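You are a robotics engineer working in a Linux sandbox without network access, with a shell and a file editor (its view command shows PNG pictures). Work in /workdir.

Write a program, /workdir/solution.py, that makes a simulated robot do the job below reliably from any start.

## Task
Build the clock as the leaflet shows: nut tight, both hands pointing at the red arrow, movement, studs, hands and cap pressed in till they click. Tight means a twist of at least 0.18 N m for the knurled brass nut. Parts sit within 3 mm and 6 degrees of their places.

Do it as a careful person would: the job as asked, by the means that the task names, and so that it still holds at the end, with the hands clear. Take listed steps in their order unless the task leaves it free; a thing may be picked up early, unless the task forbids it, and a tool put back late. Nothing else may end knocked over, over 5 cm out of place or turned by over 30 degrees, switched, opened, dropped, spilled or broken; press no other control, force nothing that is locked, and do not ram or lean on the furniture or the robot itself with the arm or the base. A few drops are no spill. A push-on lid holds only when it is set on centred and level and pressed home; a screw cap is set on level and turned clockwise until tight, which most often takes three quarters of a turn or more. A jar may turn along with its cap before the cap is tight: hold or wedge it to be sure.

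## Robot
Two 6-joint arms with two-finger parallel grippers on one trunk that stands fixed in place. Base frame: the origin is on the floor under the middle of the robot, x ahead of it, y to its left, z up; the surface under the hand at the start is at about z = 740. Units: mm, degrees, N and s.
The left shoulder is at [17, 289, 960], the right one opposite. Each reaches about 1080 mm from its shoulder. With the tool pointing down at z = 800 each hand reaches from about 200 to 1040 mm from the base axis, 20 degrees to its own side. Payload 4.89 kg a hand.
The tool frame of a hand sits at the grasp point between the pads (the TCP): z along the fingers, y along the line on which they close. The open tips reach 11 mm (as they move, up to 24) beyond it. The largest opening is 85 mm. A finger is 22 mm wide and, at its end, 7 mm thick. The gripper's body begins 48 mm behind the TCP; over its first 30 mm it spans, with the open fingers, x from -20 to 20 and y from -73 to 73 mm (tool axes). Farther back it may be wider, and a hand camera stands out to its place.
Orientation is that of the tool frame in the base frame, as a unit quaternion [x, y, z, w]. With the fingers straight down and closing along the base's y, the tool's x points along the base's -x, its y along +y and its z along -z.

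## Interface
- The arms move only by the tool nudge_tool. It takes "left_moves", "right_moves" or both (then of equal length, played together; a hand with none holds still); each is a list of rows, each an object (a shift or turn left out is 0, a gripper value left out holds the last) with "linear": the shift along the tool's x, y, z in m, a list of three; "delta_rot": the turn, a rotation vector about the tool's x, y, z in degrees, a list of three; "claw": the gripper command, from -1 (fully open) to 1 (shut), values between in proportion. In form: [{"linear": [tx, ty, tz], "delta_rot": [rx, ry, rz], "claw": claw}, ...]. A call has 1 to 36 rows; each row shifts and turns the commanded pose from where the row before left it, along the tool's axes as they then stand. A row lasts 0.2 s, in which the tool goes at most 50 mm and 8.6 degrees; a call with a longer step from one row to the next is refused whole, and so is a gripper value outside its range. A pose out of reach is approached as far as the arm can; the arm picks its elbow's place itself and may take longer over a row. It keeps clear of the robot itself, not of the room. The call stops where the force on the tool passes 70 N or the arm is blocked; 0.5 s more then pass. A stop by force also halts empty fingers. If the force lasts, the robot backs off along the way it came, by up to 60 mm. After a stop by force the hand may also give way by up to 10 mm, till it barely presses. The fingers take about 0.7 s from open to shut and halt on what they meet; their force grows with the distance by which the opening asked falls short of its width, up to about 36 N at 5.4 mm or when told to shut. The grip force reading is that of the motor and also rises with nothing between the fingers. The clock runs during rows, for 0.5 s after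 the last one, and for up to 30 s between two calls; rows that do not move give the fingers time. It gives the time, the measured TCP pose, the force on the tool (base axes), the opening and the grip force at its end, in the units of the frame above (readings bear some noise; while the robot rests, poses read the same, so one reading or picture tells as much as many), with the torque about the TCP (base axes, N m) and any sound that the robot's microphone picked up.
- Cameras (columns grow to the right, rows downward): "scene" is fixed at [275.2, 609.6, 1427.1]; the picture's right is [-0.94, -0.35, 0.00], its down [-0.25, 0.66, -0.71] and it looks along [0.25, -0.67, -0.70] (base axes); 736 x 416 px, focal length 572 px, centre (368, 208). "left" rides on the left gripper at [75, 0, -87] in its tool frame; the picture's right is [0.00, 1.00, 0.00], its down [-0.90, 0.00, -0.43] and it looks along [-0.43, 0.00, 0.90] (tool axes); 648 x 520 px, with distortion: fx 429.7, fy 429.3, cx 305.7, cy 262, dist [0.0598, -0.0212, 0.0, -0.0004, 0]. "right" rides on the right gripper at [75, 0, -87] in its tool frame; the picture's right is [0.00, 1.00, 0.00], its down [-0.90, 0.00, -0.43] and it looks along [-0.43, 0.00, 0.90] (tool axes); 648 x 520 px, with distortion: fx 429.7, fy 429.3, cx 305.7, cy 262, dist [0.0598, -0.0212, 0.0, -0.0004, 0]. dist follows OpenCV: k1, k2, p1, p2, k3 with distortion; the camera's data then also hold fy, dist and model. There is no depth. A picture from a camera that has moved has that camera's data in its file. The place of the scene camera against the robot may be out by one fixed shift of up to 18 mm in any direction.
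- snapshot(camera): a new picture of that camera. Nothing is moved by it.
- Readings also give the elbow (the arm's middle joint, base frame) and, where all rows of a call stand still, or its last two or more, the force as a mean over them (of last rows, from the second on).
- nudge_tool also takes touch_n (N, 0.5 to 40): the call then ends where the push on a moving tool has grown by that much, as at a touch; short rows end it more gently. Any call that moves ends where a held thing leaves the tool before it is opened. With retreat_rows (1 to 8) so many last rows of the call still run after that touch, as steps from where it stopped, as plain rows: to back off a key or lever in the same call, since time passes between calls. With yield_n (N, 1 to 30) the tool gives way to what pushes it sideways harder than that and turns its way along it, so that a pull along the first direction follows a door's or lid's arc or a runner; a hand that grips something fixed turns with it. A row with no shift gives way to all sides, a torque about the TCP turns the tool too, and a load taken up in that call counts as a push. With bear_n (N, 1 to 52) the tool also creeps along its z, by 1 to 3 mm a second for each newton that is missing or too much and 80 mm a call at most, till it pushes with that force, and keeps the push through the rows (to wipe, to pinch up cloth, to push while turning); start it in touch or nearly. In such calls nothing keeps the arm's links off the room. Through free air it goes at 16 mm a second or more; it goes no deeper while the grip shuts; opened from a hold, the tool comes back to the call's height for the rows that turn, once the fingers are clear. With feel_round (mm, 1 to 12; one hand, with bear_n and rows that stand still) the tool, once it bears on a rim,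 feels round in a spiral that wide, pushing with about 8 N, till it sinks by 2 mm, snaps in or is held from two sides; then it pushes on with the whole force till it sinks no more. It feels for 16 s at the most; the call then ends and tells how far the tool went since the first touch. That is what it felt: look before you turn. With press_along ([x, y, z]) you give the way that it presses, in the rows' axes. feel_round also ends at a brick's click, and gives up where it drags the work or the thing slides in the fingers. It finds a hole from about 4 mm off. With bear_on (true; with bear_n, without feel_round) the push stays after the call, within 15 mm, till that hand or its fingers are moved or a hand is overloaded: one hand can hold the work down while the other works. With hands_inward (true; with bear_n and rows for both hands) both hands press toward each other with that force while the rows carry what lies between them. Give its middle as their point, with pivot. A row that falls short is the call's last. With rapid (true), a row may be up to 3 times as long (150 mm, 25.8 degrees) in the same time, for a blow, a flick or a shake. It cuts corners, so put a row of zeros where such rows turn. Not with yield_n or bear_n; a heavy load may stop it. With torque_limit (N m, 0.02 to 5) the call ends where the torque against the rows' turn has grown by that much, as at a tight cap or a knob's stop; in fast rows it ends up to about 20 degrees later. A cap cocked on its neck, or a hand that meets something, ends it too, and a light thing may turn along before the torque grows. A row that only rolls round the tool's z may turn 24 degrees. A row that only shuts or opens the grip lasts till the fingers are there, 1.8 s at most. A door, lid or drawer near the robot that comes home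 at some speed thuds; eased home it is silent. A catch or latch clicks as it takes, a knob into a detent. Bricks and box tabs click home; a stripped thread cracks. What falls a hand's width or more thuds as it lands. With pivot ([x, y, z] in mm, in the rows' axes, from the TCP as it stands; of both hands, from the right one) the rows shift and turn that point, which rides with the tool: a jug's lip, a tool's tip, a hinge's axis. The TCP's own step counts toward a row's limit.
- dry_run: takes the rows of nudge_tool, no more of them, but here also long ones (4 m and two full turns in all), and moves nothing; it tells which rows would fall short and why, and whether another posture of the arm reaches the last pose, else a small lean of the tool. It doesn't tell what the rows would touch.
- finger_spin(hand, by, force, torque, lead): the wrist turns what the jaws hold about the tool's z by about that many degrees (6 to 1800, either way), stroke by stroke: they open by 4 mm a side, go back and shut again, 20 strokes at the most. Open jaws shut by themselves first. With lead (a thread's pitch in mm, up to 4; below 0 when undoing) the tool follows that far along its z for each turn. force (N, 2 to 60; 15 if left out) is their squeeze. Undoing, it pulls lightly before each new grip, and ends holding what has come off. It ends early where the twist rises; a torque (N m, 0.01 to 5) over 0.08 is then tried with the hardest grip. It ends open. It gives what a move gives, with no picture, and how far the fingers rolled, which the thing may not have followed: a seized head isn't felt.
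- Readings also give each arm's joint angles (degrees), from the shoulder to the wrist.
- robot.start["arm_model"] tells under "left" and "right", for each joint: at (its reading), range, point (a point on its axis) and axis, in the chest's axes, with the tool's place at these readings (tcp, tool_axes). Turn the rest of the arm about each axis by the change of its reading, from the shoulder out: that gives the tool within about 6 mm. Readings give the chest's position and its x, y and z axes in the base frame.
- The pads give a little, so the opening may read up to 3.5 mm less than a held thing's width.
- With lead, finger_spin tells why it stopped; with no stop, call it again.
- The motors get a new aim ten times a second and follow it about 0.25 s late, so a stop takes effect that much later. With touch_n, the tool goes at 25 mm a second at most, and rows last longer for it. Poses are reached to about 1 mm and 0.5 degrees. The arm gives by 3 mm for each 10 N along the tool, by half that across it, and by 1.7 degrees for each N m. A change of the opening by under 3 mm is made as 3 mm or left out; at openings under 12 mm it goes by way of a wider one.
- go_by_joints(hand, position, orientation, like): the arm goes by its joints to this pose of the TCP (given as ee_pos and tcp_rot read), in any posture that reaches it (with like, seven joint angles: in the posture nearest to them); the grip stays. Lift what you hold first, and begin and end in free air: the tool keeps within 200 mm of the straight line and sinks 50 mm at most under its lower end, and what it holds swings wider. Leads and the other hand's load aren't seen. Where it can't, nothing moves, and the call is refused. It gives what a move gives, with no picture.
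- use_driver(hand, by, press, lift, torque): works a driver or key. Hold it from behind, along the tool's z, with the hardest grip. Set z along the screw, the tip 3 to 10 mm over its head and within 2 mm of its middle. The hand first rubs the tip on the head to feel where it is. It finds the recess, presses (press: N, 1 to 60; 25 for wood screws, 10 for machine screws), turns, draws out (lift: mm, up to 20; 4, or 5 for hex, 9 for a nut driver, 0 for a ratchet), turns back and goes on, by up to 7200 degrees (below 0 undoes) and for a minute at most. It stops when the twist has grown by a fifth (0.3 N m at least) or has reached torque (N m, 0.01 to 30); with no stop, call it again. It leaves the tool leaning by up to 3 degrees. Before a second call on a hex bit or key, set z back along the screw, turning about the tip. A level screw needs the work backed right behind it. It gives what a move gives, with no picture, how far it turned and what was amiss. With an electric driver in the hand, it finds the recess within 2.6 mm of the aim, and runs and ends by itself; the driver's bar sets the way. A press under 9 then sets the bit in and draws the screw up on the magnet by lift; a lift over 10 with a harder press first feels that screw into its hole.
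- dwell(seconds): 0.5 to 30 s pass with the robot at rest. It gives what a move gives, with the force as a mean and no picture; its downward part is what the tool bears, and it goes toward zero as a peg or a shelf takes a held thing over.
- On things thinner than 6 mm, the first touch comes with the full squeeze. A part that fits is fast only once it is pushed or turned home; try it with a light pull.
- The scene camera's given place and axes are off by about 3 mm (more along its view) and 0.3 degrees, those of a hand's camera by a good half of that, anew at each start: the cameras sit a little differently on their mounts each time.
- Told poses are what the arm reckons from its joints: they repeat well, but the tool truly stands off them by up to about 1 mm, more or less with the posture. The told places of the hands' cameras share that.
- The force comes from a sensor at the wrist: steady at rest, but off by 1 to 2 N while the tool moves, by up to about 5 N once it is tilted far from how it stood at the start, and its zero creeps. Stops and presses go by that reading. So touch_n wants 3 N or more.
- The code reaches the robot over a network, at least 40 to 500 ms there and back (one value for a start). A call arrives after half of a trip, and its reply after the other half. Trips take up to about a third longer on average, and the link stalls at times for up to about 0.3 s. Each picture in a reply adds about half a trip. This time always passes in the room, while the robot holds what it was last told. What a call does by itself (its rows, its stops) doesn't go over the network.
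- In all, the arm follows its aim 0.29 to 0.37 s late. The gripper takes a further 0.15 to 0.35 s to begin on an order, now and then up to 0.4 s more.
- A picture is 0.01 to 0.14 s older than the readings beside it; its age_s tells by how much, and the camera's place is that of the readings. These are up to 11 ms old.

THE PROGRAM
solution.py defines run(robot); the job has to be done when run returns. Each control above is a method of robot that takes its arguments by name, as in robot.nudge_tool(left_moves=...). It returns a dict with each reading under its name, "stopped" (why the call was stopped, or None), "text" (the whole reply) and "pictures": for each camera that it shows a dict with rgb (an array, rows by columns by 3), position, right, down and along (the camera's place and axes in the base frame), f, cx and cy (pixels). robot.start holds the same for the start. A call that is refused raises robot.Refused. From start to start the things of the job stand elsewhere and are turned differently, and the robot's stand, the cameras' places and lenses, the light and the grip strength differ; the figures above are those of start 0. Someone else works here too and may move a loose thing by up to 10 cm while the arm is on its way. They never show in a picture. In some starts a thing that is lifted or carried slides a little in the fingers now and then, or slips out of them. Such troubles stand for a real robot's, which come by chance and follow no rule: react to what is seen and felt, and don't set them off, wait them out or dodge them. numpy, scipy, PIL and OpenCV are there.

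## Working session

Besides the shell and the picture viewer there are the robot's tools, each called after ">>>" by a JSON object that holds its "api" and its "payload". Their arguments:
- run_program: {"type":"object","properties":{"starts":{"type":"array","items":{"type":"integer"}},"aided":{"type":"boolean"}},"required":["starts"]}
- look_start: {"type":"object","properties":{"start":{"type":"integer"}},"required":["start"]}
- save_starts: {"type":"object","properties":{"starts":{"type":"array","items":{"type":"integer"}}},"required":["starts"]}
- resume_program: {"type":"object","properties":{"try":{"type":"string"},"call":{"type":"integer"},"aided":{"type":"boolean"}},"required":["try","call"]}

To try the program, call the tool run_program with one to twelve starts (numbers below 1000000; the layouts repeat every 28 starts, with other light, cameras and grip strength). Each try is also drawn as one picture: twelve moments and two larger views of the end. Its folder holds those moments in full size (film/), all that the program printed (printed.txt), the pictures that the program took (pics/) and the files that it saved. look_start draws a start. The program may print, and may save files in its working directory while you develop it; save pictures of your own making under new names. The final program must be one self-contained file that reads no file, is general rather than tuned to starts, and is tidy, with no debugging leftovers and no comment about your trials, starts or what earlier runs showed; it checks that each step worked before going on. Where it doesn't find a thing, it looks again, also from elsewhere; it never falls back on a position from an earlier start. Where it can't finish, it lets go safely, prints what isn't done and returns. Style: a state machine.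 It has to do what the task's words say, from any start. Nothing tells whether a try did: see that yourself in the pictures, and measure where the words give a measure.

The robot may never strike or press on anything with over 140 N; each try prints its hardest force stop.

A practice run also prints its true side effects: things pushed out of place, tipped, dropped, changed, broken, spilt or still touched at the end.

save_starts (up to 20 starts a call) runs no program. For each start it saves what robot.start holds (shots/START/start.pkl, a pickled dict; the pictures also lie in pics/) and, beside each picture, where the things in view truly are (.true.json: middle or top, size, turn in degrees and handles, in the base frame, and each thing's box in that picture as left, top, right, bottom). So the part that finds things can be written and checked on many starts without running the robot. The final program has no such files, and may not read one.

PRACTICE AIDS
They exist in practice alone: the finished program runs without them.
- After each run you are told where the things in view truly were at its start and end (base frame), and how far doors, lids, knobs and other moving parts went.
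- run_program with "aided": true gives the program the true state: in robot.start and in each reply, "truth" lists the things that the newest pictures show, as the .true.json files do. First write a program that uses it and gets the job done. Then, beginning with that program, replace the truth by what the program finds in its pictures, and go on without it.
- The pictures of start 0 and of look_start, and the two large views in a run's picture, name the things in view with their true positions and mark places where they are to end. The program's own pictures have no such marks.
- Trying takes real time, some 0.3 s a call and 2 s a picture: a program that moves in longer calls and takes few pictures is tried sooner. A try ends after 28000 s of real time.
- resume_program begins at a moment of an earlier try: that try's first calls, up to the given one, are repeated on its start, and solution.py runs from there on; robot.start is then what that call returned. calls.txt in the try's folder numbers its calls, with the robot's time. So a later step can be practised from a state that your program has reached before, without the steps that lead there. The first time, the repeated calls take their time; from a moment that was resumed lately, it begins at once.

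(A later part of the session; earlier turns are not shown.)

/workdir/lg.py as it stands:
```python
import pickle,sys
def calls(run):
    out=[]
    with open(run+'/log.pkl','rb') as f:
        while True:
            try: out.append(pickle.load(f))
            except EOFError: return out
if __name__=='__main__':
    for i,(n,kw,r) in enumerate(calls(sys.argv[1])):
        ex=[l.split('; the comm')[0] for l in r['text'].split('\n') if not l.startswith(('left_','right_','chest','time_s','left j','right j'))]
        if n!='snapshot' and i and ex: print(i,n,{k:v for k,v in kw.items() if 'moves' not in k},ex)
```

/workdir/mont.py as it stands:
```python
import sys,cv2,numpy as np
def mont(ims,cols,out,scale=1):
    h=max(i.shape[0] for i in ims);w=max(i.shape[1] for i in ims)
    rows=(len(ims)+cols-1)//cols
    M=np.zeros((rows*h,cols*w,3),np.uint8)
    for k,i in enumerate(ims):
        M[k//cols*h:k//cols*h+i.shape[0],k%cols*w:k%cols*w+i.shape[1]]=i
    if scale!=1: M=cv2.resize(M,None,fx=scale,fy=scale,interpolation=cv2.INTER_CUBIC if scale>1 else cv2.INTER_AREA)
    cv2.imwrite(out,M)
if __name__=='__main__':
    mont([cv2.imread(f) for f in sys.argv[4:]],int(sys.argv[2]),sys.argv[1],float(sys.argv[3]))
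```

```bash
cd /workdir; cat src/f_plans.py
```

```text
# ---------------------------------------------------------------- grasps and other plans

PITCHES = (0, 10, -10, 20, -20)
HOVER, STAND_OFF = 32.0, 45.0


class Use(Enum):
    SET_IN = auto()
    PASS_ON = auto()
    SET_ASIDE = auto()


@dataclass
class Grasp:
    use: Use
    tool: np.ndarray
    width: float
    cost: float
    opening: float = 0.0
    hand: str = None
    part: Part = None


def tool_at(tips, approach, closing, width):
    """The tool's pose when its finger tips hold this width on either side of a point."""
    return pose(tips - approach * tip_reach(width), np.column_stack([np.cross(closing, approach), closing, approach]))


def tool_on_top(part, closing, pitch, level, width, corner=7.0):
    """The tool along the part's axis, or pitched with the tips' low corner so far beside it, down to a level."""
    approach = turn(closing, pitch) @ -part.axis
    across = np.cross(closing, approach)
    low = -np.sign(across @ part.axis) * across if pitch else 0 * X
    tips = carry(part.pose, level * Z) + corner * (low - (low @ part.axis) * part.axis) - FINGER_HALF_WIDTH * low
    return tool_at(tips, approach, closing, width)


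def closings(part):
    """The level lines on which the fingers may close on a part."""
    if part.kind in (HOUR, MINUTE):
        return [part.pose[:3, 1], -part.pose[:3, 1]]
    if 15 < part.tilt < 165:
        return [sign * unit(np.cross(part.axis, Z)) for sign in (1, -1)]
    return list(carry(pose(axes=part.pose[:3, :3]), [heading(a) for a in range(0, 360, 15)]))


def span(points, line):
    """The middle and the width of the points along a line."""
    along = points @ line
    return (along.max() + along.min()) / 2, along.max() - along.min()


def setting_grasps(part):
    """Grasps from the part's top, with which it can go straight into the clock."""
    kind = part.kind
    pitches = (0,) if kind in (WASHER, NUT) else PITCHES if part.tilt < 15 else PITCHES + (30, -30)
    for closing, pitch, (rank, level) in itertools.product(closings(part), pitches, enumerate(kind.tips)):
        tool = tool_on_top(part, closing, pitch, level, kind.width)
        if angle_between(tool[:3, 2], -Z) < 34:
            for offset in (0,) if pitch else (0, 4, -4):
                cost = 0.3 * abs(pitch) + 0.6 * abs(offset) + 8 * rank
                yield Grasp(Use.SET_IN, tool @ pose(offset * X), kind.width, cost)


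def passing_grasps(part):
    """Grasps by the foot of a part that lies or stands on its head, which leave its top to the other hand."""
    kind = part.kind
    if kind.handle is None:
        return
    if abs(part.tilt - 90) < 15:
        closing = unit(np.cross(Z, part.axis))
        approach = np.cross(closing, part.axis)
        width = kind.pin or span(part.pieces[0], closing)[1]
        depth = part.middle[2] - part.points[:, 2].min() - 1.5
        for share in (1.0, 0.7):
            tips = carry(part.pose, (kind.handle - FINGER_HALF_WIDTH) * Z) + share * depth * approach
            yield Grasp(Use.PASS_ON, tool_at(tips, approach, closing, width), width, 18 - 3 * share)
    elif part.tilt > 165:
        width = kind.pin or kind.width
        for closing, offset in itertools.product(closings(part), (0, 5, -5)):
            tool = tool_at(carry(part.pose, kind.handle * Z), part.axis, closing, width)
            yield Grasp(Use.PASS_ON, tool @ pose(offset * X), width, 15 + 0.4 * abs(offset))


def shifting_grasps(part):
    """Grasps from straight above, good only for putting the part down elsewhere."""
    square = closings(part)
    lines = [(unit(closing * (1, 1, 0)), part.pieces[0], 0) for closing in square]
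    if 15 < part.tilt < 165 and part.kind is not MOVEMENT:
        lines += [(turn(Z, angle) @ square[0], part.points, 12 if angle % 90 else 2)
                  for angle in range(0, 360, 15) if angle % 180]
    for (closing, points, skew_cost), offset, rise in itertools.product(lines, (0, 4, -4, 8, -8), (1.5, 4.0)):
        centre, width = span(points, closing)
        tips = part.middle + closing * (centre - part.middle @ closing)
        tips[2] = part.pieces[0][:, 2].min() + rise
        if tips[2] < part.middle[2] - 1:
            tool = tool_at(tips, -Z, closing, width) @ pose(offset * X)
            yield Grasp(Use.SET_ASIDE, tool, width, 40 + 0.5 * abs(offset) + rise + skew_cost)


def room(tool, gaps, solids):
    """The least room beside the fingers at these openings, or -1 if they touch something."""
    points = carry(tool, np.vstack([gripper_points(round(gap)) for gap in gaps]))
    return clearance(points + 5 * Z, solids, 5.0) if clearance(points, solids, 1.0) > 0.45 else -1.0


def held_by(tool, part):
    """The part in tool axes, as the pads centre and square it."""
    held = Part(part.kind, inverse(tool) @ part.pose)
    if abs(held.axis[1]) > 0.5:
        return held
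    axes = frame(held.axis * (1, 0, 1), held.pose[:3, 0])
    return Part(part.kind, pose(held.middle * (1, 0, 1) - axes[:, 2] * part.kind.middle, axes))


def seating(step, dial, held, tool):
    """The pose nearest to the tool's that has the held part in its seat."""
    seat = step.seat(dial)
    if not step.kind.keyed:
        seat = pose(seat[:3, 3], frame(Z, (tool @ held.pose)[:3, 0]))
    return seat @ inverse(held.pose)


class Planner:
    """Works out poses for the hands from what is known of the table."""

    def __init__(self, rig, bench):
        self.rig, self.bench = rig, bench

    def awkwardness(self, hand, tool):
        """Grows with the wrist's turn from where it is and from the middle of its range."""
        outward = heading(self.rig.arms[hand].outward(tool[:3, 3]))
        return (angle_between(tool[:3, 0], self.rig.aim[hand][:3, 0]) + angle_between(tool[:3, 0], -outward)) / 120

    def best(self, hand, options, rise):
        """Of (cost, tool) options, the cheapest that the hand reaches, there and so much higher."""
        for _, tool in sorted(options, key=lambda option: option[0] + self.awkwardness(hand, option[1])):
            if self.rig.arms[hand].reaches(tool, shifted(tool, rise * Z)):
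                return tool
        return None

    def viewpoint(self, hand, point, slant, height, without=()):
        """A pose from which the camera looks down on the point at this slant, with little in between."""
        solids, options = self.bench.solids(without), []
        near = point + block((-6, 6), (-6, 6), (-4, 2))
        for yaw in range(0, 360, 20):
            eye = point + height * (Z - np.tan(np.radians(slant)) * heading(yaw))
            tool = pose(eye - tool_axes(yaw) @ CAMERA_PLACE, tool_axes(yaw))
            if clearance(carry(tool, gripper_points(FULL_GAP)), solids, 15.0) >= 15:
                hidden = np.any([solid.crossed(eye, near) for solid in solids
                                 if solid.clearance(near, 50.0) < 50] + [near[:, 0] < 0], axis=0)
                options.append((5 * hidden.mean(), tool))
        return self.best(hand, options, 20.0)

    def seat(self, hand, step, held, gaps=()):
        """The tool's pose with the held part in its seat; with gaps, one that leaves the fingers room."""
        solids, options = self.bench.solids() if gaps else [], []
        for spin in (0,) if step.kind.keyed else range(0, 360, 15):
            tool = step.seat(self.bench.dial) @ pose(axes=turn(Z, spin)) @ inverse(held.pose)
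            spare = clearance(carry(shifted(tool, 8 * Z), gripper_points(round(max(gaps)))), solids, 7.0) if gaps else 7
            options.append((7 - spare, tool))
        return self.best(hand, options, 65.0)

    def taking(self, hand, step, part, giver):
        """How the hand takes a part by its top from the giver's tool, so that it can set it in."""
        kind, across = part.kind, unit(np.cross(part.axis, giver[:3, 1]))
        for pitch in PITCHES:
            options = []
            for roll in (0, 180) + ((25, -25, 155, -155) if kind.keyed else ()):
                tool = tool_on_top(part, turn(part.axis, roll) @ across, pitch,
                                   max(kind.tips[0], kind.handle + 3.5), kind.width)
                angles = self.rig.arms[hand].solve(tool)
                if angles is not None and self.rig.arms[hand].reaches(shifted(tool, STAND_OFF * part.axis)):
                    options.append((abs(angles[5]) + 60 * bool(roll % 180), tool))
            for _, tool in sorted(options, key=lambda option: option[0]):
                if self.seat(hand, step, held_by(tool, part)) is not None:
                    return tool
        return None

    def meeting(self, hand, step, held):
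        """The poses of the giving and the taking tool: in a V for a lying part, else face to face."""
        side = SIDE[hand]
        if abs(held.axis[2]) < 0.5:
            place, axes = np.array([520.0, 0.0, 860.0]), frame(-side * Y - Z, side * Y - Z)
        else:
            place, axes = np.array([520.0, -40 * side, 915.0]), frame(heading(-40 * side) - 0.18 * Z, -Z)
        giver = pose(place - axes @ held.middle, axes)
        taker = self.taking(OTHER[hand], step, Part(held.kind, giver @ held.pose), giver)
        return (giver, taker) if taker is not None and self.rig.arms[hand].reaches(giver) else None

    def grasp(self, hand, step, part):
        """The best grasp on a loose part for this step; on a part of another kind, one for setting it aside."""
        solids = [solid for solid in self.bench.solids([part]) if solid.clearance(part.points, 140.0) < 140]
        grasps = list(shifting_grasps(part))
        if step.kind is part.kind and not self.bench.was_missed(part):
            grasps += list(setting_grasps(part)) + list(passing_grasps(part))
        for grasp in grasps:
            grasp.cost += self.awkwardness(hand, grasp.tool)
        best, leads_on = None, {}
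        for grasp in sorted(grasps, key=lambda grasp: grasp.cost):
            if best is not None and grasp.cost >= best.cost:
                break
            widest = max(grasp.width, part.kind.width - 5 if grasp.use is Use.PASS_ON and part.tilt < 165 else 0)
            spare, margin = max((min(room(grasp.tool, (widest + 2 * margin, grasp.width), solids), margin), margin)
                                for margin in (5.0, 3.5, 2.0))
            grasp.opening = widest + 2 * margin
            grasp.cost += 0.3 * (5 - spare) ** 2 + 30 * max(0.0, 1.5 - spare)
            if spare < 0.5 or best is not None and grasp.cost >= best.cost:
                continue
            held = held_by(grasp.tool, part)
            key = (grasp.use, *held.pose[:3, (0, 2) if part.kind.keyed else (2,)].round(2).ravel())
            if leads_on.get(key, True) and self.rig.arms[hand].reaches(grasp.tool, shifted(grasp.tool, 60 * Z)):
                if key not in leads_on and grasp.use is not Use.SET_ASIDE:
                    follow_up = self.seat if grasp.use is Use.SET_IN else self.meeting
                    leads_on[key] = follow_up(hand, step, held) is not None
                if leads_on.get(key, True):
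                    best, grasp.hand, grasp.part = grasp, hand, part
        return best

    def fetching(self, step, part):
        """The best grasp of either hand on the part."""
        near = "left" if part.middle[1] > 0 else "right"
        grasps = [self.grasp(near, step, part)]
        if grasps[0] is None or grasps[0].cost > (20 if grasps[0].use is Use.PASS_ON else 8):
            grasps.append(self.grasp(OTHER[near], step, part))
        return min(filter(None, grasps), key=lambda grasp: grasp.cost + 4 * (grasp.hand != near), default=None)

    def errand(self, step):
        """The grasp on the part to go for next: one for the step, or one that is in the way."""
        bench = self.bench
        wanted = sorted((part for part in bench.loose if part.kind is step.kind),
                        key=lambda part: (part.tilt > 15, level_distance(part.middle, bench.dial[:3, 3])))
        grasps = []
        for part in list(filter(bench.on_dial, bench.loose)) or map(bench.topmost, wanted):
            grasps.append(self.fetching(step, part))
            if grasps[-1] is not None and grasps[-1].use is not Use.SET_ASIDE and grasps[-1].cost < 35:
                return grasps[-1]
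        if not any(grasps):
            grasps = [self.fetching(step, other) for other in bench.loose for part in wanted
                      if other is not part and level_distance(other.middle, part.middle) < other.kind.size + 35]
        return min(filter(None, grasps), key=lambda grasp: grasp.cost, default=None)

    def pressing(self, step, first_hand):
        """The hand and the tool's pose at which the finger tips rest on top of the step's part in its seat."""
        part = Part(step.kind, step.seat(self.bench.dial))
        for pitch, hand in itertools.product(PITCHES, (first_hand, OTHER[first_hand])):
            tools = [tool_on_top(part, closing, pitch, step.kind.top, step.kind.straddle, 0.0) for closing in closings(part)]
            tool = self.best(hand, [(0.0, tool) for tool in tools], 50.0)
            if tool is not None:
                return hand, tool
        raise Trouble("no hand reaches its seat")

    def free_spot(self, hand, held):
        """The tool's pose that sets the held part on bare table, clear of all else and in reach of both hands."""
        solids, start = self.bench.solids(), self.rig.aim[hand][:3, 3]
        places = sorted(block(range(400, 801, 20), range(-340, 341, 20), (TABLE,)),
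                        key=lambda place: level_distance(place, start) + 0.5 * level_distance(place, (560, 0)))
        for spare, place in itertools.product((45.0, 28.0), places):
            radius = held.kind.size + spare
            if all(solid.clearance(place[None], radius) >= radius for solid in solids) and self.bench.is_bare(place, radius):
                options, outward = [], heading(self.rig.arms[hand].outward(place))
                for yaw in range(0, 360, 15):
                    axes = tool_axes(yaw)
                    part = Part(held.kind, pose(axes=axes) @ held.pose)
                    lowest = min(part.points[:, 2].min(), -tip_reach(self.rig.gap(hand)))
                    way = 1 if part.tilt > 75 else -1
                    options.append((-4 * way * part.axis @ outward,
                                    pose(place - part.middle * (1, 1, 0) - lowest * Z, axes)))
                tool = self.best(hand, options, 60.0)
                if tool is not None:
                    return tool
        raise Trouble("there is no free spot on the table")
```

```bash
cd /workdir; ls runs | tail -22; for r in runs/029*; do echo $r; grep -v '^\[[0-9]*\]    ' $r/notes.txt | tail -16 | cut -c1-330; done; cat tw.py
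```

```text
025_start13
025_start16
025_start27
025_start35
025_start4
025_start43
025_start9
026_start30
026_start31
026_start33
026_start34
026_start36
026_start38
026_start40
026_start42
026_start45
026_start46
026_start47
026_start48
027_start30
028_start40
029_start30
runs/029_start30
    _run(recorder)
    ~~~~^^^^^^^^^^
  File "solution.py", line 2045, in run
    Job(robot).run()
    ~~~~~~~~~~~~~~^^
  File "solution.py", line 1651, in run
    state = getattr(self, state.name.lower())()
  File "solution.py", line 2069, in g
    return f(self)
  File "solution.py", line 1845, in tighten
    elif stiff and self.twist_nut():
                   ~~~~~~~~~~~~~~^^
  File "solution.py", line 2139, in _nutx
    raise SystemError('end')
SystemError: end

import sys,re
from lg import calls
import numpy as np
for run in sys.argv[1:]:
    L=calls('runs/'+run)
    for i,(n,k,r) in enumerate(L):
        if abs(k.get('torque_limit',0)-0.2)<0.05 and k['torque_limit']>0.15:
            h='right' if 'right_moves' in k else 'left'
            z=L[i-1][2][h+'_torque'][2]; o=[]
            def yaw(r):
                t=[t for t in r.get('truth') or [] if 'nut' in t['name']]; return t[0]['yaw'] if t else np.nan
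            j=i
            while j==i or (len(L[j][1].get(h+'_moves',[]))==3 and 'claw' not in L[j][1][h+'_moves'][0]):
                o.append('%.2f'%(L[j][2][h+'_torque'][2]-z)+('/%.0f'%yaw(L[j][2]) if yaw(L[j][2])==yaw(L[j][2]) else '')); j+=1
            print(run[4:],'grip %.0f'%L[i-2][2][h+'_grasp_force'],'zero %.2f'%z,'Fz %.0f'%L[i-1][2][h+'_wrist_force'][2],re.search(r'row \d+',r['stopped']).group(0) if r['stopped'] else 'NO STOP',' '.join(o))
```

```bash
cd /workdir; for r in runs/027_start30 runs/028_start40 runs/029_start30; do echo $r; grep -E '^\[[0-9]*\] (zero|in|fast|out|top|spin|slow)' $r/notes.txt | cut -c1-400; done; python3 tw.py 026_start30 026_start34 026_start36 026_start40 026_start46 025_start13 025_start16 025_start27 025_start35 025_start43 025_start9 025_start11 2>&1 | cut -c1-220
```

```text
runs/027_start30
[140] zero nan:-0.03 Fz 7 []
[154] in nan:0.06 nan:0.08 nan:0.08 nan:0.11 nan:0.13 nan:0.15 nan:0.12 nan:0.13 nan:0.14 nan:0.17 nan:0.15 nan:0.13 nan:0.10 nan:0.12 Fz 4 []
[166] out nan:-0.16 nan:-0.12 nan:-0.09 nan:-0.07 nan:-0.05 nan:-0.05 nan:-0.03 nan:-0.04 nan:-0.05 nan:-0.04 nan:-0.04 nan:-0.04 Fz 3 []
[186] in nan:0.01 nan:0.01 nan:0.01 nan:0.02 nan:0.03 nan:0.03 nan:0.04 nan:0.06 nan:0.07 nan:0.08 nan:0.09 nan:0.12 nan:0.14 nan:0.13 nan:0.14 nan:0.15 nan:0.17 nan:0.17 nan:0.14 nan:0.13 Fz 0 []
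[189] fast nan:0.14 nan:0.13 nan:0.14 Fz 0 []
[190] fast46 nan:0.11 Fz 0 []
[202] out nan:-0.19 nan:-0.15 nan:-0.12 nan:-0.10 nan:-0.12 nan:-0.15 nan:-0.13 nan:-0.09 nan:-0.07 nan:-0.07 nan:-0.04 nan:-0.04 Fz 0 []
[207] spin nan ['time_s: 535.1', 'fingers rolled: 120.0', 'strokes: 2']
[220] out nan:-0.11 nan:-0.11 nan:-0.12 nan:-0.20 nan:-0.09 nan:-0.08 nan:-0.05 nan:-0.04 nan:-0.04 nan:-0.03 nan:-0.04 nan:-0.04 Fz 1 []
runs/028_start40
[139] zero -0.0:0.01 Fz 4 []
[153] in 4.0:0.09 8.0:0.12 12.0:0.17 13.0:0.16 14.0:0.21 16.0:0.23 18.0:0.24 19.0:0.25 19.0:0.20 20.0:0.17 20.0:0.18 20.0:0.24 21.0:0.25 21.0:0.22 Fz 3 []
[165] out 20.0:-0.19 20.0:-0.19 19.0:-0.22 15.0:-0.17 12.0:-0.19 7.0:-0.08 3.0:-0.07 -1.0:-0.05 -5.0:-0.03 -9.0:-0.03 -13.0:-0.03 -17.0:-0.02 Fz 2 []
[185] in -13.0:0.04 -9.0:0.05 -5.0:0.04 -1.0:0.08 3.0:0.08 7.0:0.11 11.0:0.15 13.0:0.18 15.0:0.21 17.0:0.27 18.0:0.22 18.0:0.23 19.0:0.22 19.0:0.27 20.0:0.28 20.0:0.23 21.0:0.18 21.0:0.16 21.0:0.21 22.0:0.27 Fz -0 []
[188] fast 22.0:0.20 23.0:0.17 23.0:0.17 Fz -1 []
[189] fast46 23.0:0.25 Fz -1 []
[201] out 23.0:-0.20 23.0:-0.15 22.0:-0.23 21.0:-0.24 18.0:-0.20 14.0:-0.15 10.0:-0.18 6.0:-0.07 2.0:-0.05 -3.0:-0.04 -6.0:-0.02 -11.0:-0.03 Fz -1 []
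[206] spin 19.0 ['time_s: 447.5', 'fingers rolled: 19.0', 'strokes: 2', 'stopped: the twist at the wrist rose to the torque asked for']
[219] out 19.0:-0.18 15.0:-0.18 11.0:-0.19 7.0:-0.08 3.0:-0.05 -1.0:-0.04 -5.0:-0.02 -9.0:-0.03 -13.0:-0.02 -16.0:-0.03 -16.0:-0.03 -17.0:-0.04 Fz -1 []
runs/029_start30
[141] zero 26.0 ['dial', 'over', 'stud', 'stud', 'stud', 'stud', 'stud', 'stud', 'stud', 'stud', 'ment', ' nut', ' cap', 'flet', 'rest', 'lder']
[157] in 3.0:0.07 5.0:0.07 7.0:0.09 9.0:0.11 11.0:0.14 13.0:0.13 13.0:0.11 13.0:0.12 14.0:0.13 14.0:0.17 15.0:0.16 15.0:0.19 16.0:0.11 16.0:0.12 16.0:0.15 16.0:0.15 Fz 3 []
[161] fast 17.0:0.11 17.0:0.17 17.0:0.15 18.0:0.13 Fz -0 []
[162] fast92 19.0:0.14 Fz 0 []
[176] out 19.0:-0.11 18.0:-0.13 18.0:-0.15 17.0:-0.15 17.0:-0.17 16.0:-0.09 16.0:-0.14 15.0:-0.13 15.0:-0.13 15.0:-0.12 14.0:-0.13 14.0:-0.13 11.0:-0.11 7.0:-0.07 Fz -0 []
[180] in 17.0:0.15 Fz -0 []
[181] in 18.0:0.16 Fz 0 []
[183] out -1.0:-0.04 -24.0:-0.02 Fz 0 []
[189] top 25 9:-0.07 [-2.2, -5.3, 26.4] 17.2 None []
[190] top 25 11:0.25 [-4.0, -10.6, 26.8] 16.8 None []
[191] top 25 13:0.24 [-4.1, -4.5, 26.2] 16.0 None []
[192] top 45 16:0.26 [3.6, -6.9, 44.8] 13.7 None []
[193] top 45 17:-0.02 [1.1, 0.0, 2.8] 16.0 stopped in row 9 (right hand): the held thing left the tool; the commanded pose is now the measured one []
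[194] top 45 17:0.51 [-10.2, -26.3, 44.9] 19.1 None []
start30 grip 24 zero -0.02 Fz 7 row 9 -0.06 0.15 0.17 0.15 0.15 0.17 0.19 0.19 0.15 0.14 0.13
start34 grip 29 zero -0.02 Fz 4 row 8 -0.18/-158 0.15/-161 0.17/-163 0.21/-163 0.17/-164 0.15/-164 0.18/-165 0.19/-165 0.18/-166 0.14/-166 0.13/-166
start36 grip 28 zero 0.01 Fz 4 row 9 -0.09 0.15 0.17 0.24 0.14 0.15 0.18 0.18 0.20 0.17 0.15
start40 grip 43 zero 0.02 Fz 4 row 5 -0.10/0 0.14/-4 0.19/-6 0.17/-7 0.22/-8 0.25/-10 0.28/-12
start46 grip 28 zero -0.04 Fz 6 row 4 -0.11 0.19 0.21 0.19 0.18 0.19 0.22 0.24 0.20 0.19 0.16
start13 grip 37 zero -0.03 Fz 5 row 3 -0.16 0.18 0.24 0.26 0.23 0.21 0.22 0.27 0.35
start16 grip 44 zero -0.03 Fz 5 row 5 -0.09/15 0.13/13 0.18/11 0.21/9 0.25/7 0.30/4
start27 grip 39 zero 0.04 Fz 4 row 6 -0.14/49 0.11/46 0.17/45 0.21/42 0.26/40 0.20/38 0.19/38 0.23/37 0.24/37 0.26/36 0.28/36
start35 grip 31 zero 0.04 Fz 5 row 3 -0.26/83 0.18/80 0.19/78 0.25/76 0.17/75 0.15/75 0.12/75 0.14/74 0.18/74 0.19/74 0.21/73
start43 grip 38 zero -0.03 Fz 4 row 3 -0.25/-175 0.26/-175 0.22/-176 0.23/-176 0.21/-177 0.26/-177 0.30/-178
start9 grip 32 zero 0.00 Fz 7 row 5 -0.15 0.14 0.18 0.18 0.19 0.27 0.21 0.18 0.15 0.21 0.22
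start11 grip 22 zero -0.01 Fz 7 row 4 -0.13 0.17 0.16 0.13 0.18 0.16 0.18 0.15 0.16 0.20 0.22
```

```bash
cd /workdir; cat src/b_vision.py; cat dev.py sv.py
```

```text
# ---------------------------------------------------------------- pictures

def log_colours(rgb):
    """Redness, yellowness and lightness of each pixel; the first two don't change in shade."""
    r, g, b = np.moveaxis(np.log(rgb + 4.0), -1, 0)
    return np.stack([r - g, g - b, g])


def least(*terms):
    return np.minimum.reduce(terms)


def darkness(red, yellow, light):
    return least(-0.42 - light - red, -0.45 - 0.35 * (light + red) - 2.2 * yellow,
                 0.25 - np.abs(red + 0.15), yellow + 0.65)


# Each rule is positive on its colour; the arguments are taken against the table's wood.
COLOURS = {
    "teal": lambda red, yellow, light: -0.40 - red,
    "orange": lambda red, yellow, light: least(red - 0.25, yellow + 0.07, 0.22 + 0.55 * red - yellow),
    "red": lambda red, yellow, light: least(red - 0.42, 0.02 - yellow + 0.08 * red),
    "yellow": lambda red, yellow, light: least(yellow - 0.15, 0.05 + 0.6 * yellow - red),
    "brass": lambda red, yellow, light: least(yellow - 0.22, 0.6 * yellow - 0.05 - red),
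    "steel": lambda red, yellow, light: least(-0.10 - yellow - 0.5 * red, 0.35 - np.abs(red)),
    "pale": lambda red, yellow, light: least(-0.15 - yellow, red + 0.35, light + 0.55),
    "wood": lambda red, yellow, light: least(0.1 - np.abs(red), 0.13 - np.abs(yellow), light + 0.45),
    "hole": lambda red, yellow, light: -0.8 - light,
    "dark": darkness,
    "works": lambda red, yellow, light: np.maximum.reduce([
        darkness(red, yellow, light), least(-0.95 - light, 0.3 - red), least(yellow - 0.2, 0.9 * yellow - red)]),
}


def fill_holes(mask, largest):
    for contour in cv2.findContours(mask, cv2.RETR_LIST, cv2.CHAIN_APPROX_SIMPLE)[0]:
        if 0 < cv2.contourArea(contour, True) < largest:
            cv2.drawContours(mask, [contour], -1, 1, -1)
    return mask


class View:
    """One picture of a hand's camera, freed of distortion, with the place it was taken from."""

    def __init__(self, picture, hand, tool, gap, wood=None):
        self.hand, self.tool, self.gap = hand, tool, gap
        self.lens = np.array([[picture["f"], 0, picture["cx"]],
                              [0, picture["fy"], picture["cy"]], [0, 0, 1.0]])
        rgb = cv2.undistort(np.ascontiguousarray(picture["rgb"]), self.lens,
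                            np.array(picture["dist"], float))
        self.rgb = cv2.GaussianBlur(rgb.astype(np.float32), (0, 0), 0.7)
        self.told = pose(picture["position"], frame(np.array(picture["along"], float),
                                                    np.array(picture["right"], float)))
        self.correct(np.zeros(6))
        self.logs = log_colours(self.rgb)
        self.wood = np.median(self.logs[:, self.clear_pixels(8)], axis=1) if wood is None else wood
        self.scores = {}

    def correct(self, fix):
        """Applies the error of the camera's mount: a shift in tool axes and a turn of its own."""
        self.position = self.told[:3, 3] + self.tool[:3, :3] @ fix[:3]
        self.axes = self.told[:3, :3] @ turn(fix[3:], 1.0)
        self.matrix = self.lens @ self.axes.T

    def clear_pixels(self, margin):
        """The pixels that lie within the picture and that the fingers don't cover."""
        frame_ = np.ones(self.rgb.shape[:2], np.uint8)
        frame_[8:-8, 9:-9] = 0
        return (frame_ | self.paint([carry(self.tool, piece) for piece in finger_pieces(self.gap)], margin)) == 0

    @cached_property
    def clear(self):
        return self.clear_pixels(4)

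    def project(self, points):
        p = (np.asarray(points, float) - self.position) @ self.matrix.T
        return p[..., :2] / np.maximum(p[..., 2:], 1.0)

    def on_level(self, pixel, z):
        ray = np.linalg.solve(self.matrix, [pixel[0], pixel[1], 1.0])
        return self.position + ray * (z - self.position[2]) / min(ray[2], -0.05)

    def pixel_size(self, point):
        return max(float((point - self.position) @ self.axes[:, 2]), 1.0) / self.lens[0, 0]

    def sample(self, image, points):
        u, v = np.moveaxis(np.rint(self.project(points)).astype(int), -1, 0)
        return image[np.clip(v, 0, image.shape[0] - 1), np.clip(u, 0, image.shape[1] - 1)]

    def sees(self, points):
        return self.sample(self.clear, points)

    def paint(self, pieces, margin):
        """The pixels that these convex pieces cover, and so many more round them."""
        canvas = np.zeros(self.rgb.shape[:2], np.uint8)
        for piece in pieces:
            hull = cv2.convexHull(np.clip(self.project(piece), -4000, 4000).astype(np.float32))
            cv2.fillConvexPoly(canvas, np.rint(hull * 16).astype(np.int32), 1, shift=4)
        return cv2.dilate(canvas, np.ones((2 * margin + 1,) * 2, np.uint8))

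    def score(self, colour):
        if colour not in self.scores:
            against_wood = self.logs - self.wood[:, None, None]
            self.scores[colour] = COLOURS[colour](*against_wood).astype(np.float32)
        return self.scores[colour]

    def mask(self, colour):
        return ((self.score(colour) > 0) & self.clear).astype(np.uint8)

    def flatten(self, image, corner, size, step):
        """The image as it lies on the level of corner, with columns along x and rows along y."""
        to_pixels = self.matrix @ np.column_stack([X * step, Y * step, corner - self.position])
        return cv2.warpPerspective(image, to_pixels, size, flags=cv2.INTER_LINEAR | cv2.WARP_INVERSE_MAP)

    def blobs(self, colour, z):
        """Place on level z and area of each patch of this colour."""
        mask = cv2.morphologyEx(self.mask(colour), cv2.MORPH_OPEN, np.ones((3, 3), np.uint8))
        for contour in cv2.findContours(mask, cv2.RETR_CCOMP, cv2.CHAIN_APPROX_NONE)[0]:
            m = cv2.moments(contour)
            if m["m00"] > 12 and cv2.contourArea(contour, True) < 0:
                place = self.on_level((m["m10"] / m["m00"], m["m01"] / m["m00"]), z)
                yield place, (m["m00"] + 0.5 * len(contour)) * self.pixel_size(place) ** 2

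    def washers(self, centre, reach):
        """Places of washers on the level of centre, the clearest first. They mirror all, so only their rims tell."""
        step = max(0.4, 0.8 * self.pixel_size(centre))
        corner, size, half = centre - reach * (X + Y), (int(2 * reach / step),) * 2, int(14 / step)
        along_y, along_x = np.gradient(self.flatten(np.log(self.rgb + 4.0), corner, size, step), step, axis=(0, 1))
        edges = ((along_x + 1j * along_y) ** 2).sum(2)
        edges /= np.abs(edges) + 0.03 ** 2
        rows, columns = np.mgrid[-half:half + 1, -half:half + 1] * step
        rims = []
        for radius in (WASHER.radius, WASHER_BORE / 2):
            ring = np.exp(-((np.hypot(rows, columns) - radius) / 0.7) ** 2)
            ring = ring / ring.sum() * np.exp(2j * np.arctan2(rows, columns))
            rims.append(cv2.filter2D(edges.real, -1, ring.real) + cv2.filter2D(edges.imag, -1, ring.imag))
        match = (rims[0] + rims[1]) * (least(*rims) > 0.35)
        peaks = np.argwhere((match > 0) & (match >= cv2.dilate(match, np.ones((half, half)))))
        face = np.array([radius * heading(a) for radius in (7.0, 10.3) for a in range(0, 360, 20)])
        places = [corner + step * np.r_[column, row, 0] for row, column in sorted(peaks, key=lambda at: -match[tuple(at)])]
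        return [place for place in places if (self.sample(self.score("steel"), place + face) > 0).mean() > 0.8]

    def spots(self, kind):
        """The pixels at the middles of whole patches that have the colour, girth and length of this kind."""
        centre = self.on_level(self.lens[:2, 2], TABLE + 12)
        step = self.pixel_size(centre)
        if kind is WASHER:
            yield from (self.project(place) for place in self.washers(centre, 380 * step) if self.sees(place))
            return
        mask = fill_holes(cv2.medianBlur(self.mask(kind.colour), 3), 400 / step ** 2)
        depth = cv2.GaussianBlur(cv2.distanceTransform(mask, cv2.DIST_L2, 5), (0, 0), 1.5 / step)
        narrowest = kind.radius * (0.25 if kind is MOVEMENT else 0.45)
        peaks = depth >= cv2.dilate(depth, np.ones((2 * int(narrowest / step) + 3,) * 2, np.uint8))
        length = np.ptp(kind.points, axis=0).max()
        shortest, longest = (0.85, 1.16) if kind in (HOUR, MINUTE) else (0.6, 2.6 if kind.pin else 1.6)
        cut_off = cv2.dilate(1 - self.clear.astype(np.uint8), np.ones((5, 5), np.uint8)) > 0
        count, labels, boxes, _ = cv2.connectedComponentsWithStats(mask)
        for label in range(1, count):
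            x, y, w, h, area = boxes[label]
            patch = labels[y:y + h, x:x + w] == label
            hollow = np.median(self.score(kind.colour)[y:y + h, x:x + w][patch]) < 0.02
            if area * step ** 2 < narrowest ** 2 or hollow or cut_off[y:y + h, x:x + w][patch].any():
                continue
            hull = cv2.convexHull(cv2.findNonZero(patch.astype(np.uint8)))[:, 0] + (x, y)
            rim = np.float32([self.on_level(pixel, TABLE + 12)[:2] for pixel in hull])
            inner = depth[y:y + h, x:x + w] * patch
            girth = inner.max() * self.pixel_size(self.on_level((x + w / 2, y + h / 2), TABLE + 12))
            if narrowest < girth < 1.35 * kind.radius and shortest < 2 * cv2.minEnclosingCircle(rim)[1] / length < longest:
                tops = peaks[y:y + h, x:x + w] & (inner >= (0.75 if kind.pin else 1.0) * inner.max())
                yield from cv2.connectedComponentsWithStats(tops.astype(np.uint8))[3][1:] + (x, y)


def coverage(views, colour, corner, size, step):
    """For a grid on the level of corner: how many views show the colour there, and how many see it."""
    return (sum(view.flatten(view.mask(colour).astype(np.float32), corner, size, step) for view in views),
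            sum(view.flatten(view.clear.astype(np.float32), corner, size, step) for view in views))


# ---------------------------------------------------------------- fitting outlines

class EdgeMap:
    """Signed distance in mm to the edge of a colour, in the piece of a view round a point.

    The edge can't be seen behind the solids, nor next to the alike pieces, which have its colour.
    """

    def __init__(self, view, kind, point, solids=(), alike=()):
        reach = kind.size + 14
        self.view, self.step = view, view.pixel_size(point)
        self.blur = 0.3 + 0.5 * self.step
        bundle = point + np.vstack([0 * Z, reach * np.eye(3), -reach * np.eye(3)])
        self.solids = [solid for solid in solids if solid.crossed(view.position, bundle).any()
                       or solid.clearance(point[None], 2 * reach) < 2 * reach]
        self.merged = view.paint(alike, 3) > 0
        half = int(min(reach / self.step * 1.3, 330)) + 6
        self.zoom = 3 if half < 60 else 2
        self.corner = np.rint(view.project(point)) - half
        window = np.array([[1 / self.zoom, 0, self.corner[0]], [0, 1 / self.zoom, self.corner[1]]])
        if kind is WASHER:
            top = point + kind.middle * Z
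            score = view.paint([place - kind.top * Z + kind.points for place in view.washers(top, reach)[:1]], 0) - 0.6
        else:
            score = view.score(kind.colour)
        score, clear = (cv2.warpAffine(np.float32(image), window, (2 * half * self.zoom,) * 2, borderValue=-1,
                                       flags=cv2.INTER_LINEAR | cv2.WARP_INVERSE_MAP) for image in (score, view.clear))
        mask = cv2.medianBlur((score > 0).astype(np.uint8), 5)
        mask |= fill_holes(mask & (clear > 0.5), 150 / (self.step / self.zoom) ** 2)
        outside = cv2.distanceTransform(1 - mask, cv2.DIST_L2, 5)
        inside = cv2.distanceTransform(mask, cv2.DIST_L2, 5)
        signed = np.clip(np.where(mask > 0, 0.5 - inside, outside - 0.5), -500, 500)
        self.field = cv2.GaussianBlur((signed * self.step / self.zoom).astype(np.float32), (0, 0), 1.0)

    def hidden(self, points):
        eye = self.view.position
        just_before = points + (eye - points) * 2.0 / np.linalg.norm(eye - points, axis=1, keepdims=True)
        return np.any([self.view.sample(self.merged, points)]
                      + [solid.crossed(eye, just_before) for solid in self.solids], axis=0)

    def distance(self, points):
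        at = ((self.view.project(points) - self.corner) * self.zoom).astype(np.float32)
        return cv2.remap(self.field, at[..., 0], at[..., 1], cv2.INTER_LINEAR,
                         borderMode=cv2.BORDER_REPLICATE).astype(float)


def outline(view, pieces, spacing):
    """Points of the pieces that lie on their joint outline in the view."""
    hulls, rims = [], []
    for piece in pieces:
        pixels = view.project(piece)
        order = cv2.convexHull(pixels.astype(np.float32), returnPoints=False).ravel()
        ring = np.append(order, order[0])
        edges = np.diff(pixels[ring], axis=0)
        lengths = np.hypot(*edges.T) + 1e-9
        run = np.append(0, np.cumsum(lengths))
        marks = np.linspace(0, run[-1], max(8, int(run[-1] / spacing)), endpoint=False)
        rims.append(np.column_stack([np.interp(marks, run, piece[ring, i]) for i in range(3)]))
        normals = np.column_stack([edges[:, 1], -edges[:, 0]]) / lengths[:, None]
        hulls.append((normals, (normals * pixels[order]).sum(1)))
    kept = []
    for i, rim in enumerate(rims):
        pixels, free = view.project(rim), np.ones(len(rim), bool)
        for j, (normals, offsets) in enumerate(hulls):
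            if j != i:
                free &= (pixels @ normals.T - offsets).max(1) > 0.5
        kept.append(rim[free])
    return np.vstack(kept)


def moved_by(at, pivot, change):
    """The pose shifted by change[:3] and turned about the pivot by change[3:]."""
    spin = turn(change[3:], 1.0)
    return pose(pivot + change[:3] + spin @ (at[:3, 3] - pivot), spin @ at[:3, :3])


def freedoms(shifts=(), turns=()):
    """Rows of six numbers: the shifts and turns by which a part is likely to be out."""
    return np.array([np.r_[s, 0, 0, 0] for s in shifts] + [np.r_[0, 0, 0, t] for t in turns])


def fit_outline(part, maps, freedom, rounds=10):
    """Moves the part till its outline lies on the edges in the maps, which blur may have swollen a little.

    The result's misfit runs from 0 (all of the outline found) to 1 (none of it).
    """
    kind, pivot = part.kind, part.middle
    probes = 0.3 / (np.linalg.norm(freedom[:, :3], axis=1) + np.linalg.norm(freedom[:, 3:], axis=1) * kind.size / 57)
    amounts, swell = np.zeros(len(freedom)), 0.0
    for i in range(rounds + 1):
        at = moved_by(part.pose, pivot, amounts @ freedom)
        pieces = Part(kind, at).pieces
        nearby = [np.eye(4)] + [moved_by(part.pose, pivot, amounts @ freedom + row * probe) @ inverse(at)
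                                for row, probe in zip(freedom, probes) if i < rounds]
        found, widths, in_view = [], [], 0
        for edges in maps:
            points = outline(edges.view, pieces, max(1.5, kind.size / 24 / edges.step))
            points = points[edges.view.sees(points)]
            in_view += len(points)
            points = points[~edges.hidden(points)]
            if len(points):
                found.append(edges.distance(np.stack([carry(near, points) for near in nearby])))
                widths.append(np.full(len(points), edges.blur))
        if sum(map(len, widths)) < 10:
            return Part(kind, at, 1.0)
        found, widths = np.hstack(found), np.concatenate(widths)
        errors = found[0] + swell * widths
        if i == rounds:
            loose = 2 * widths if rounds else 6 * widths
            missed = np.sum(errors ** 2 / (errors ** 2 + loose ** 2)) + 0.4 * (in_view - len(errors))
            return Part(kind, at, float(missed / in_view + 0.05 * swell ** 2))
        slopes = np.column_stack([(found[1:] - found[0]).T / probes, widths])
        soft = widths * max(1.0, 6.0 * 0.7 ** i)
        weights = 1 / (1 + (errors / soft) ** 2) / (3 * widths) ** 2
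        stiffness = np.append(np.ones(len(amounts)), 4.0)
        system = slopes.T @ (slopes * weights[:, None]) + np.diag(stiffness)
        change = np.linalg.solve(system, slopes.T @ (errors * weights) + stiffness * np.append(amounts, swell))
        amounts, swell = amounts - change[:-1], float(np.clip(swell - change[-1], -1, 1))


def resting_axes(kind):
    """The ways in which a part of this kind may rest, each as a list of axes that differ by their turn."""
    def tipped(tilt, step, rolls=(0,)):
        return [turn(Z, a) @ turn(Y, tilt) @ turn(Z, roll) for a in range(0, 360, step) for roll in rolls]

    if kind is MOVEMENT:
        return [tipped(0, 15)] + [tipped(90, 20, (roll,)) for roll in (0, 90, 180, 270, 45, -45)]
    if kind.keyed:
        return [tipped(0, 10)]
    if kind.pin:
        return [tipped(0, 360), tipped(180, 360), tipped(92, 30), tipped(58, 30)]
    return [tipped(0, 360)] + ([tipped(90, 30)] if kind is CAP else [])


def resting_fits(kind, view, pixel, level, maps):
    """Fits to the maps for a part that shows at the pixel, in each way that it may rest on the level."""
    slide = [8 * X, 8 * Y, (1.0 if len(maps) > 1 else 0.2) * Z]
    on_foot = [(ways, -((kind.points - Z * kind.middle) @ ways[0][2]).min()) for ways in resting_axes(kind)]
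    hanging = [([np.eye(3)], kind.middle)] if kind.pin and level > TABLE + PIN else []
    for ways, depth in on_foot + hanging:
        middle = view.on_level(pixel, level + depth)
        guesses = [Part(kind, pose(middle - axes[:, 2] * kind.middle, axes)) for axes in ways]
        guesses.sort(key=lambda guess: fit_outline(guess, maps, freedoms(slide), 0).misfit)
        for guess in guesses[:1 + len(ways) // 8]:
            fit = fit_outline(guess, maps, freedoms(slide, [25 * Z] if len(ways) > 1 else []), 8)
            yield Part(kind, shifted(fit.pose, max(0.0, middle[2] - fit.middle[2]) * Z), fit.misfit)
import glob,json,pickle,time,sys
for f in sorted(glob.glob('/workdir/src/[a-y]*.py')): exec(compile(open(f).read(),f,'exec'))
from mont import mont
np.set_printoptions(precision=2,suppress=True,linewidth=200)
def loadview(f,hand,wood=None):
    d=json.load(open(f+'.json')); d['rgb']=cv2.imread(f+'.png')[:,:,::-1].copy()
    return View(d,hand,pose(d['tcp'],Rotation.from_quat(d['rot']).as_matrix()),d['gap'],wood)
def survey_views(run):
    vs=[]
    for h in HANDS:
        first=loadview(f'{run}/{h[0].upper()}0',h)
        vs+=[first]+[loadview(f'{run}/{h[0].upper()}{k}',h,first.wood) for k in (1,2)]
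    return vs
def truth(s): return json.load(open(f'/workdir/shots/{s%28}/pics/000_scene.true.json'))['things']
def crop(view,point,reach,parts=(),colour=None,size=240):
    c=view.project(point);half=reach/view.pixel_size(point);k=size/2/half
    M=np.array([[k,0,size/2-k*c[0]],[0,k,size/2-k*c[1]]])
    im=np.uint8(np.clip(cv2.warpAffine(view.rgb,M,(size,size),flags=cv2.INTER_CUBIC),0,255))[:,:,::-1].copy()
    if colour:
        m=np.uint8(cv2.warpAffine(view.score(colour),M,(size,size),borderValue=-1)>0)
        cv2.drawContours(im,cv2.findContours(m,cv2.RETR_LIST,cv2.CHAIN_APPROX_NONE)[0],-1,(255,255,255),1)
    for p in parts:
        pts=outline(view,[carry(p.pose,q) for q in p.kind.pieces],4/k)
        for q,ok in zip(view.project(pts),view.sees(pts)): cv2.circle(im,tuple(int(round(x)) for x in M@np.r_[q,1]),1,(255,0,0) if ok else (0,255,255),-1)
    return im
from lg import calls
def views_of(run,mount=None,upto=10**9,first=0):
    """{call number: View} of a logged try"""
    out={};wood={};rd={}
    for i,(n,kw,r) in enumerate(calls(run)):
        rd.update(r)
        if i>upto: break
        if n=='snapshot' and kw['camera'] in HANDS and (i>=first or kw['camera'] not in wood):
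            h=kw['camera'];p=dict(r['pictures'][h]);p['rgb']=cv2.imdecode(p['rgb'],1)
            v=View(p,h,pose(rd[h+'_ee_pos'],Rotation.from_quat(rd[h+'_tcp_rot']).as_matrix()),rd[h+'_finger_gap'],wood.get(h));wood[h]=v.wood
            if mount: v.correct(np.array(mount[h]))
            v.truth=r.get('truth');out[i]=v
    return out
from dev import *
import os
def load(run,n=23):
    mount=pickle.load(open(run+'/mount.pkl','rb'))
    return [v for i,v in views_of(run,mount,n).items()][:13]
def report(b,s):
    T=truth(s); o=[]
    for p in b.loose:
        c=(p.points.min(0)+p.points.max(0))/2
        tt=min(T,key=lambda x:np.linalg.norm(np.array(x['centre'])-c)); d=np.linalg.norm(np.array(tt['centre'])-c)
        o.append('%s(%.0f,%.0f,%.0f t%.0f m%.2f%s)'%(p.kind.name[:3],*c[:2],c[2]-740,p.tilt,p.misfit,'' if d>25 else ' d%.0f'%d+('' if abs(tt['tilt']-p.tilt)<10 else ' WRONG t%d'%tt['tilt'])))
    return o
def draw(b,vs,name):
    ims=[]
    for v in vs:
        im=np.uint8(v.rgb)[:,:,::-1].copy()
        for sol in b.solids():
            if ((sol.points-v.position)@v.axes[:,2]).min()>20: cv2.polylines(im,[cv2.convexHull(np.int32(v.project(sol.points)))],True,(255,0,0),1)
        ims.append(im)
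    mont(ims,3,name,0.8)
if __name__=='__main__':
  for run in sys.argv[1:]:
    s=int(run.split('start')[1]); vs=load('runs/'+run)
    t=time.time()
    b=Bench(); b.dial=find_dial(vs[-6:]); b.take_stock(vs)
    print('start',s,'t %.1f'%(time.time()-t),'racks',[(r[:2,3].round().tolist(),round(bearing(r[:3,0]))) for r in b.racks],'rest',None if b.rest is None else b.rest[:2,3].round(),'leaf',[w.points[:2,:2].round().tolist() for w in b.leaflets])
    o=report(b,s); print('  ',len(o),' '.join(o))
  draw(b,vs[:6],'v/m.png')
```

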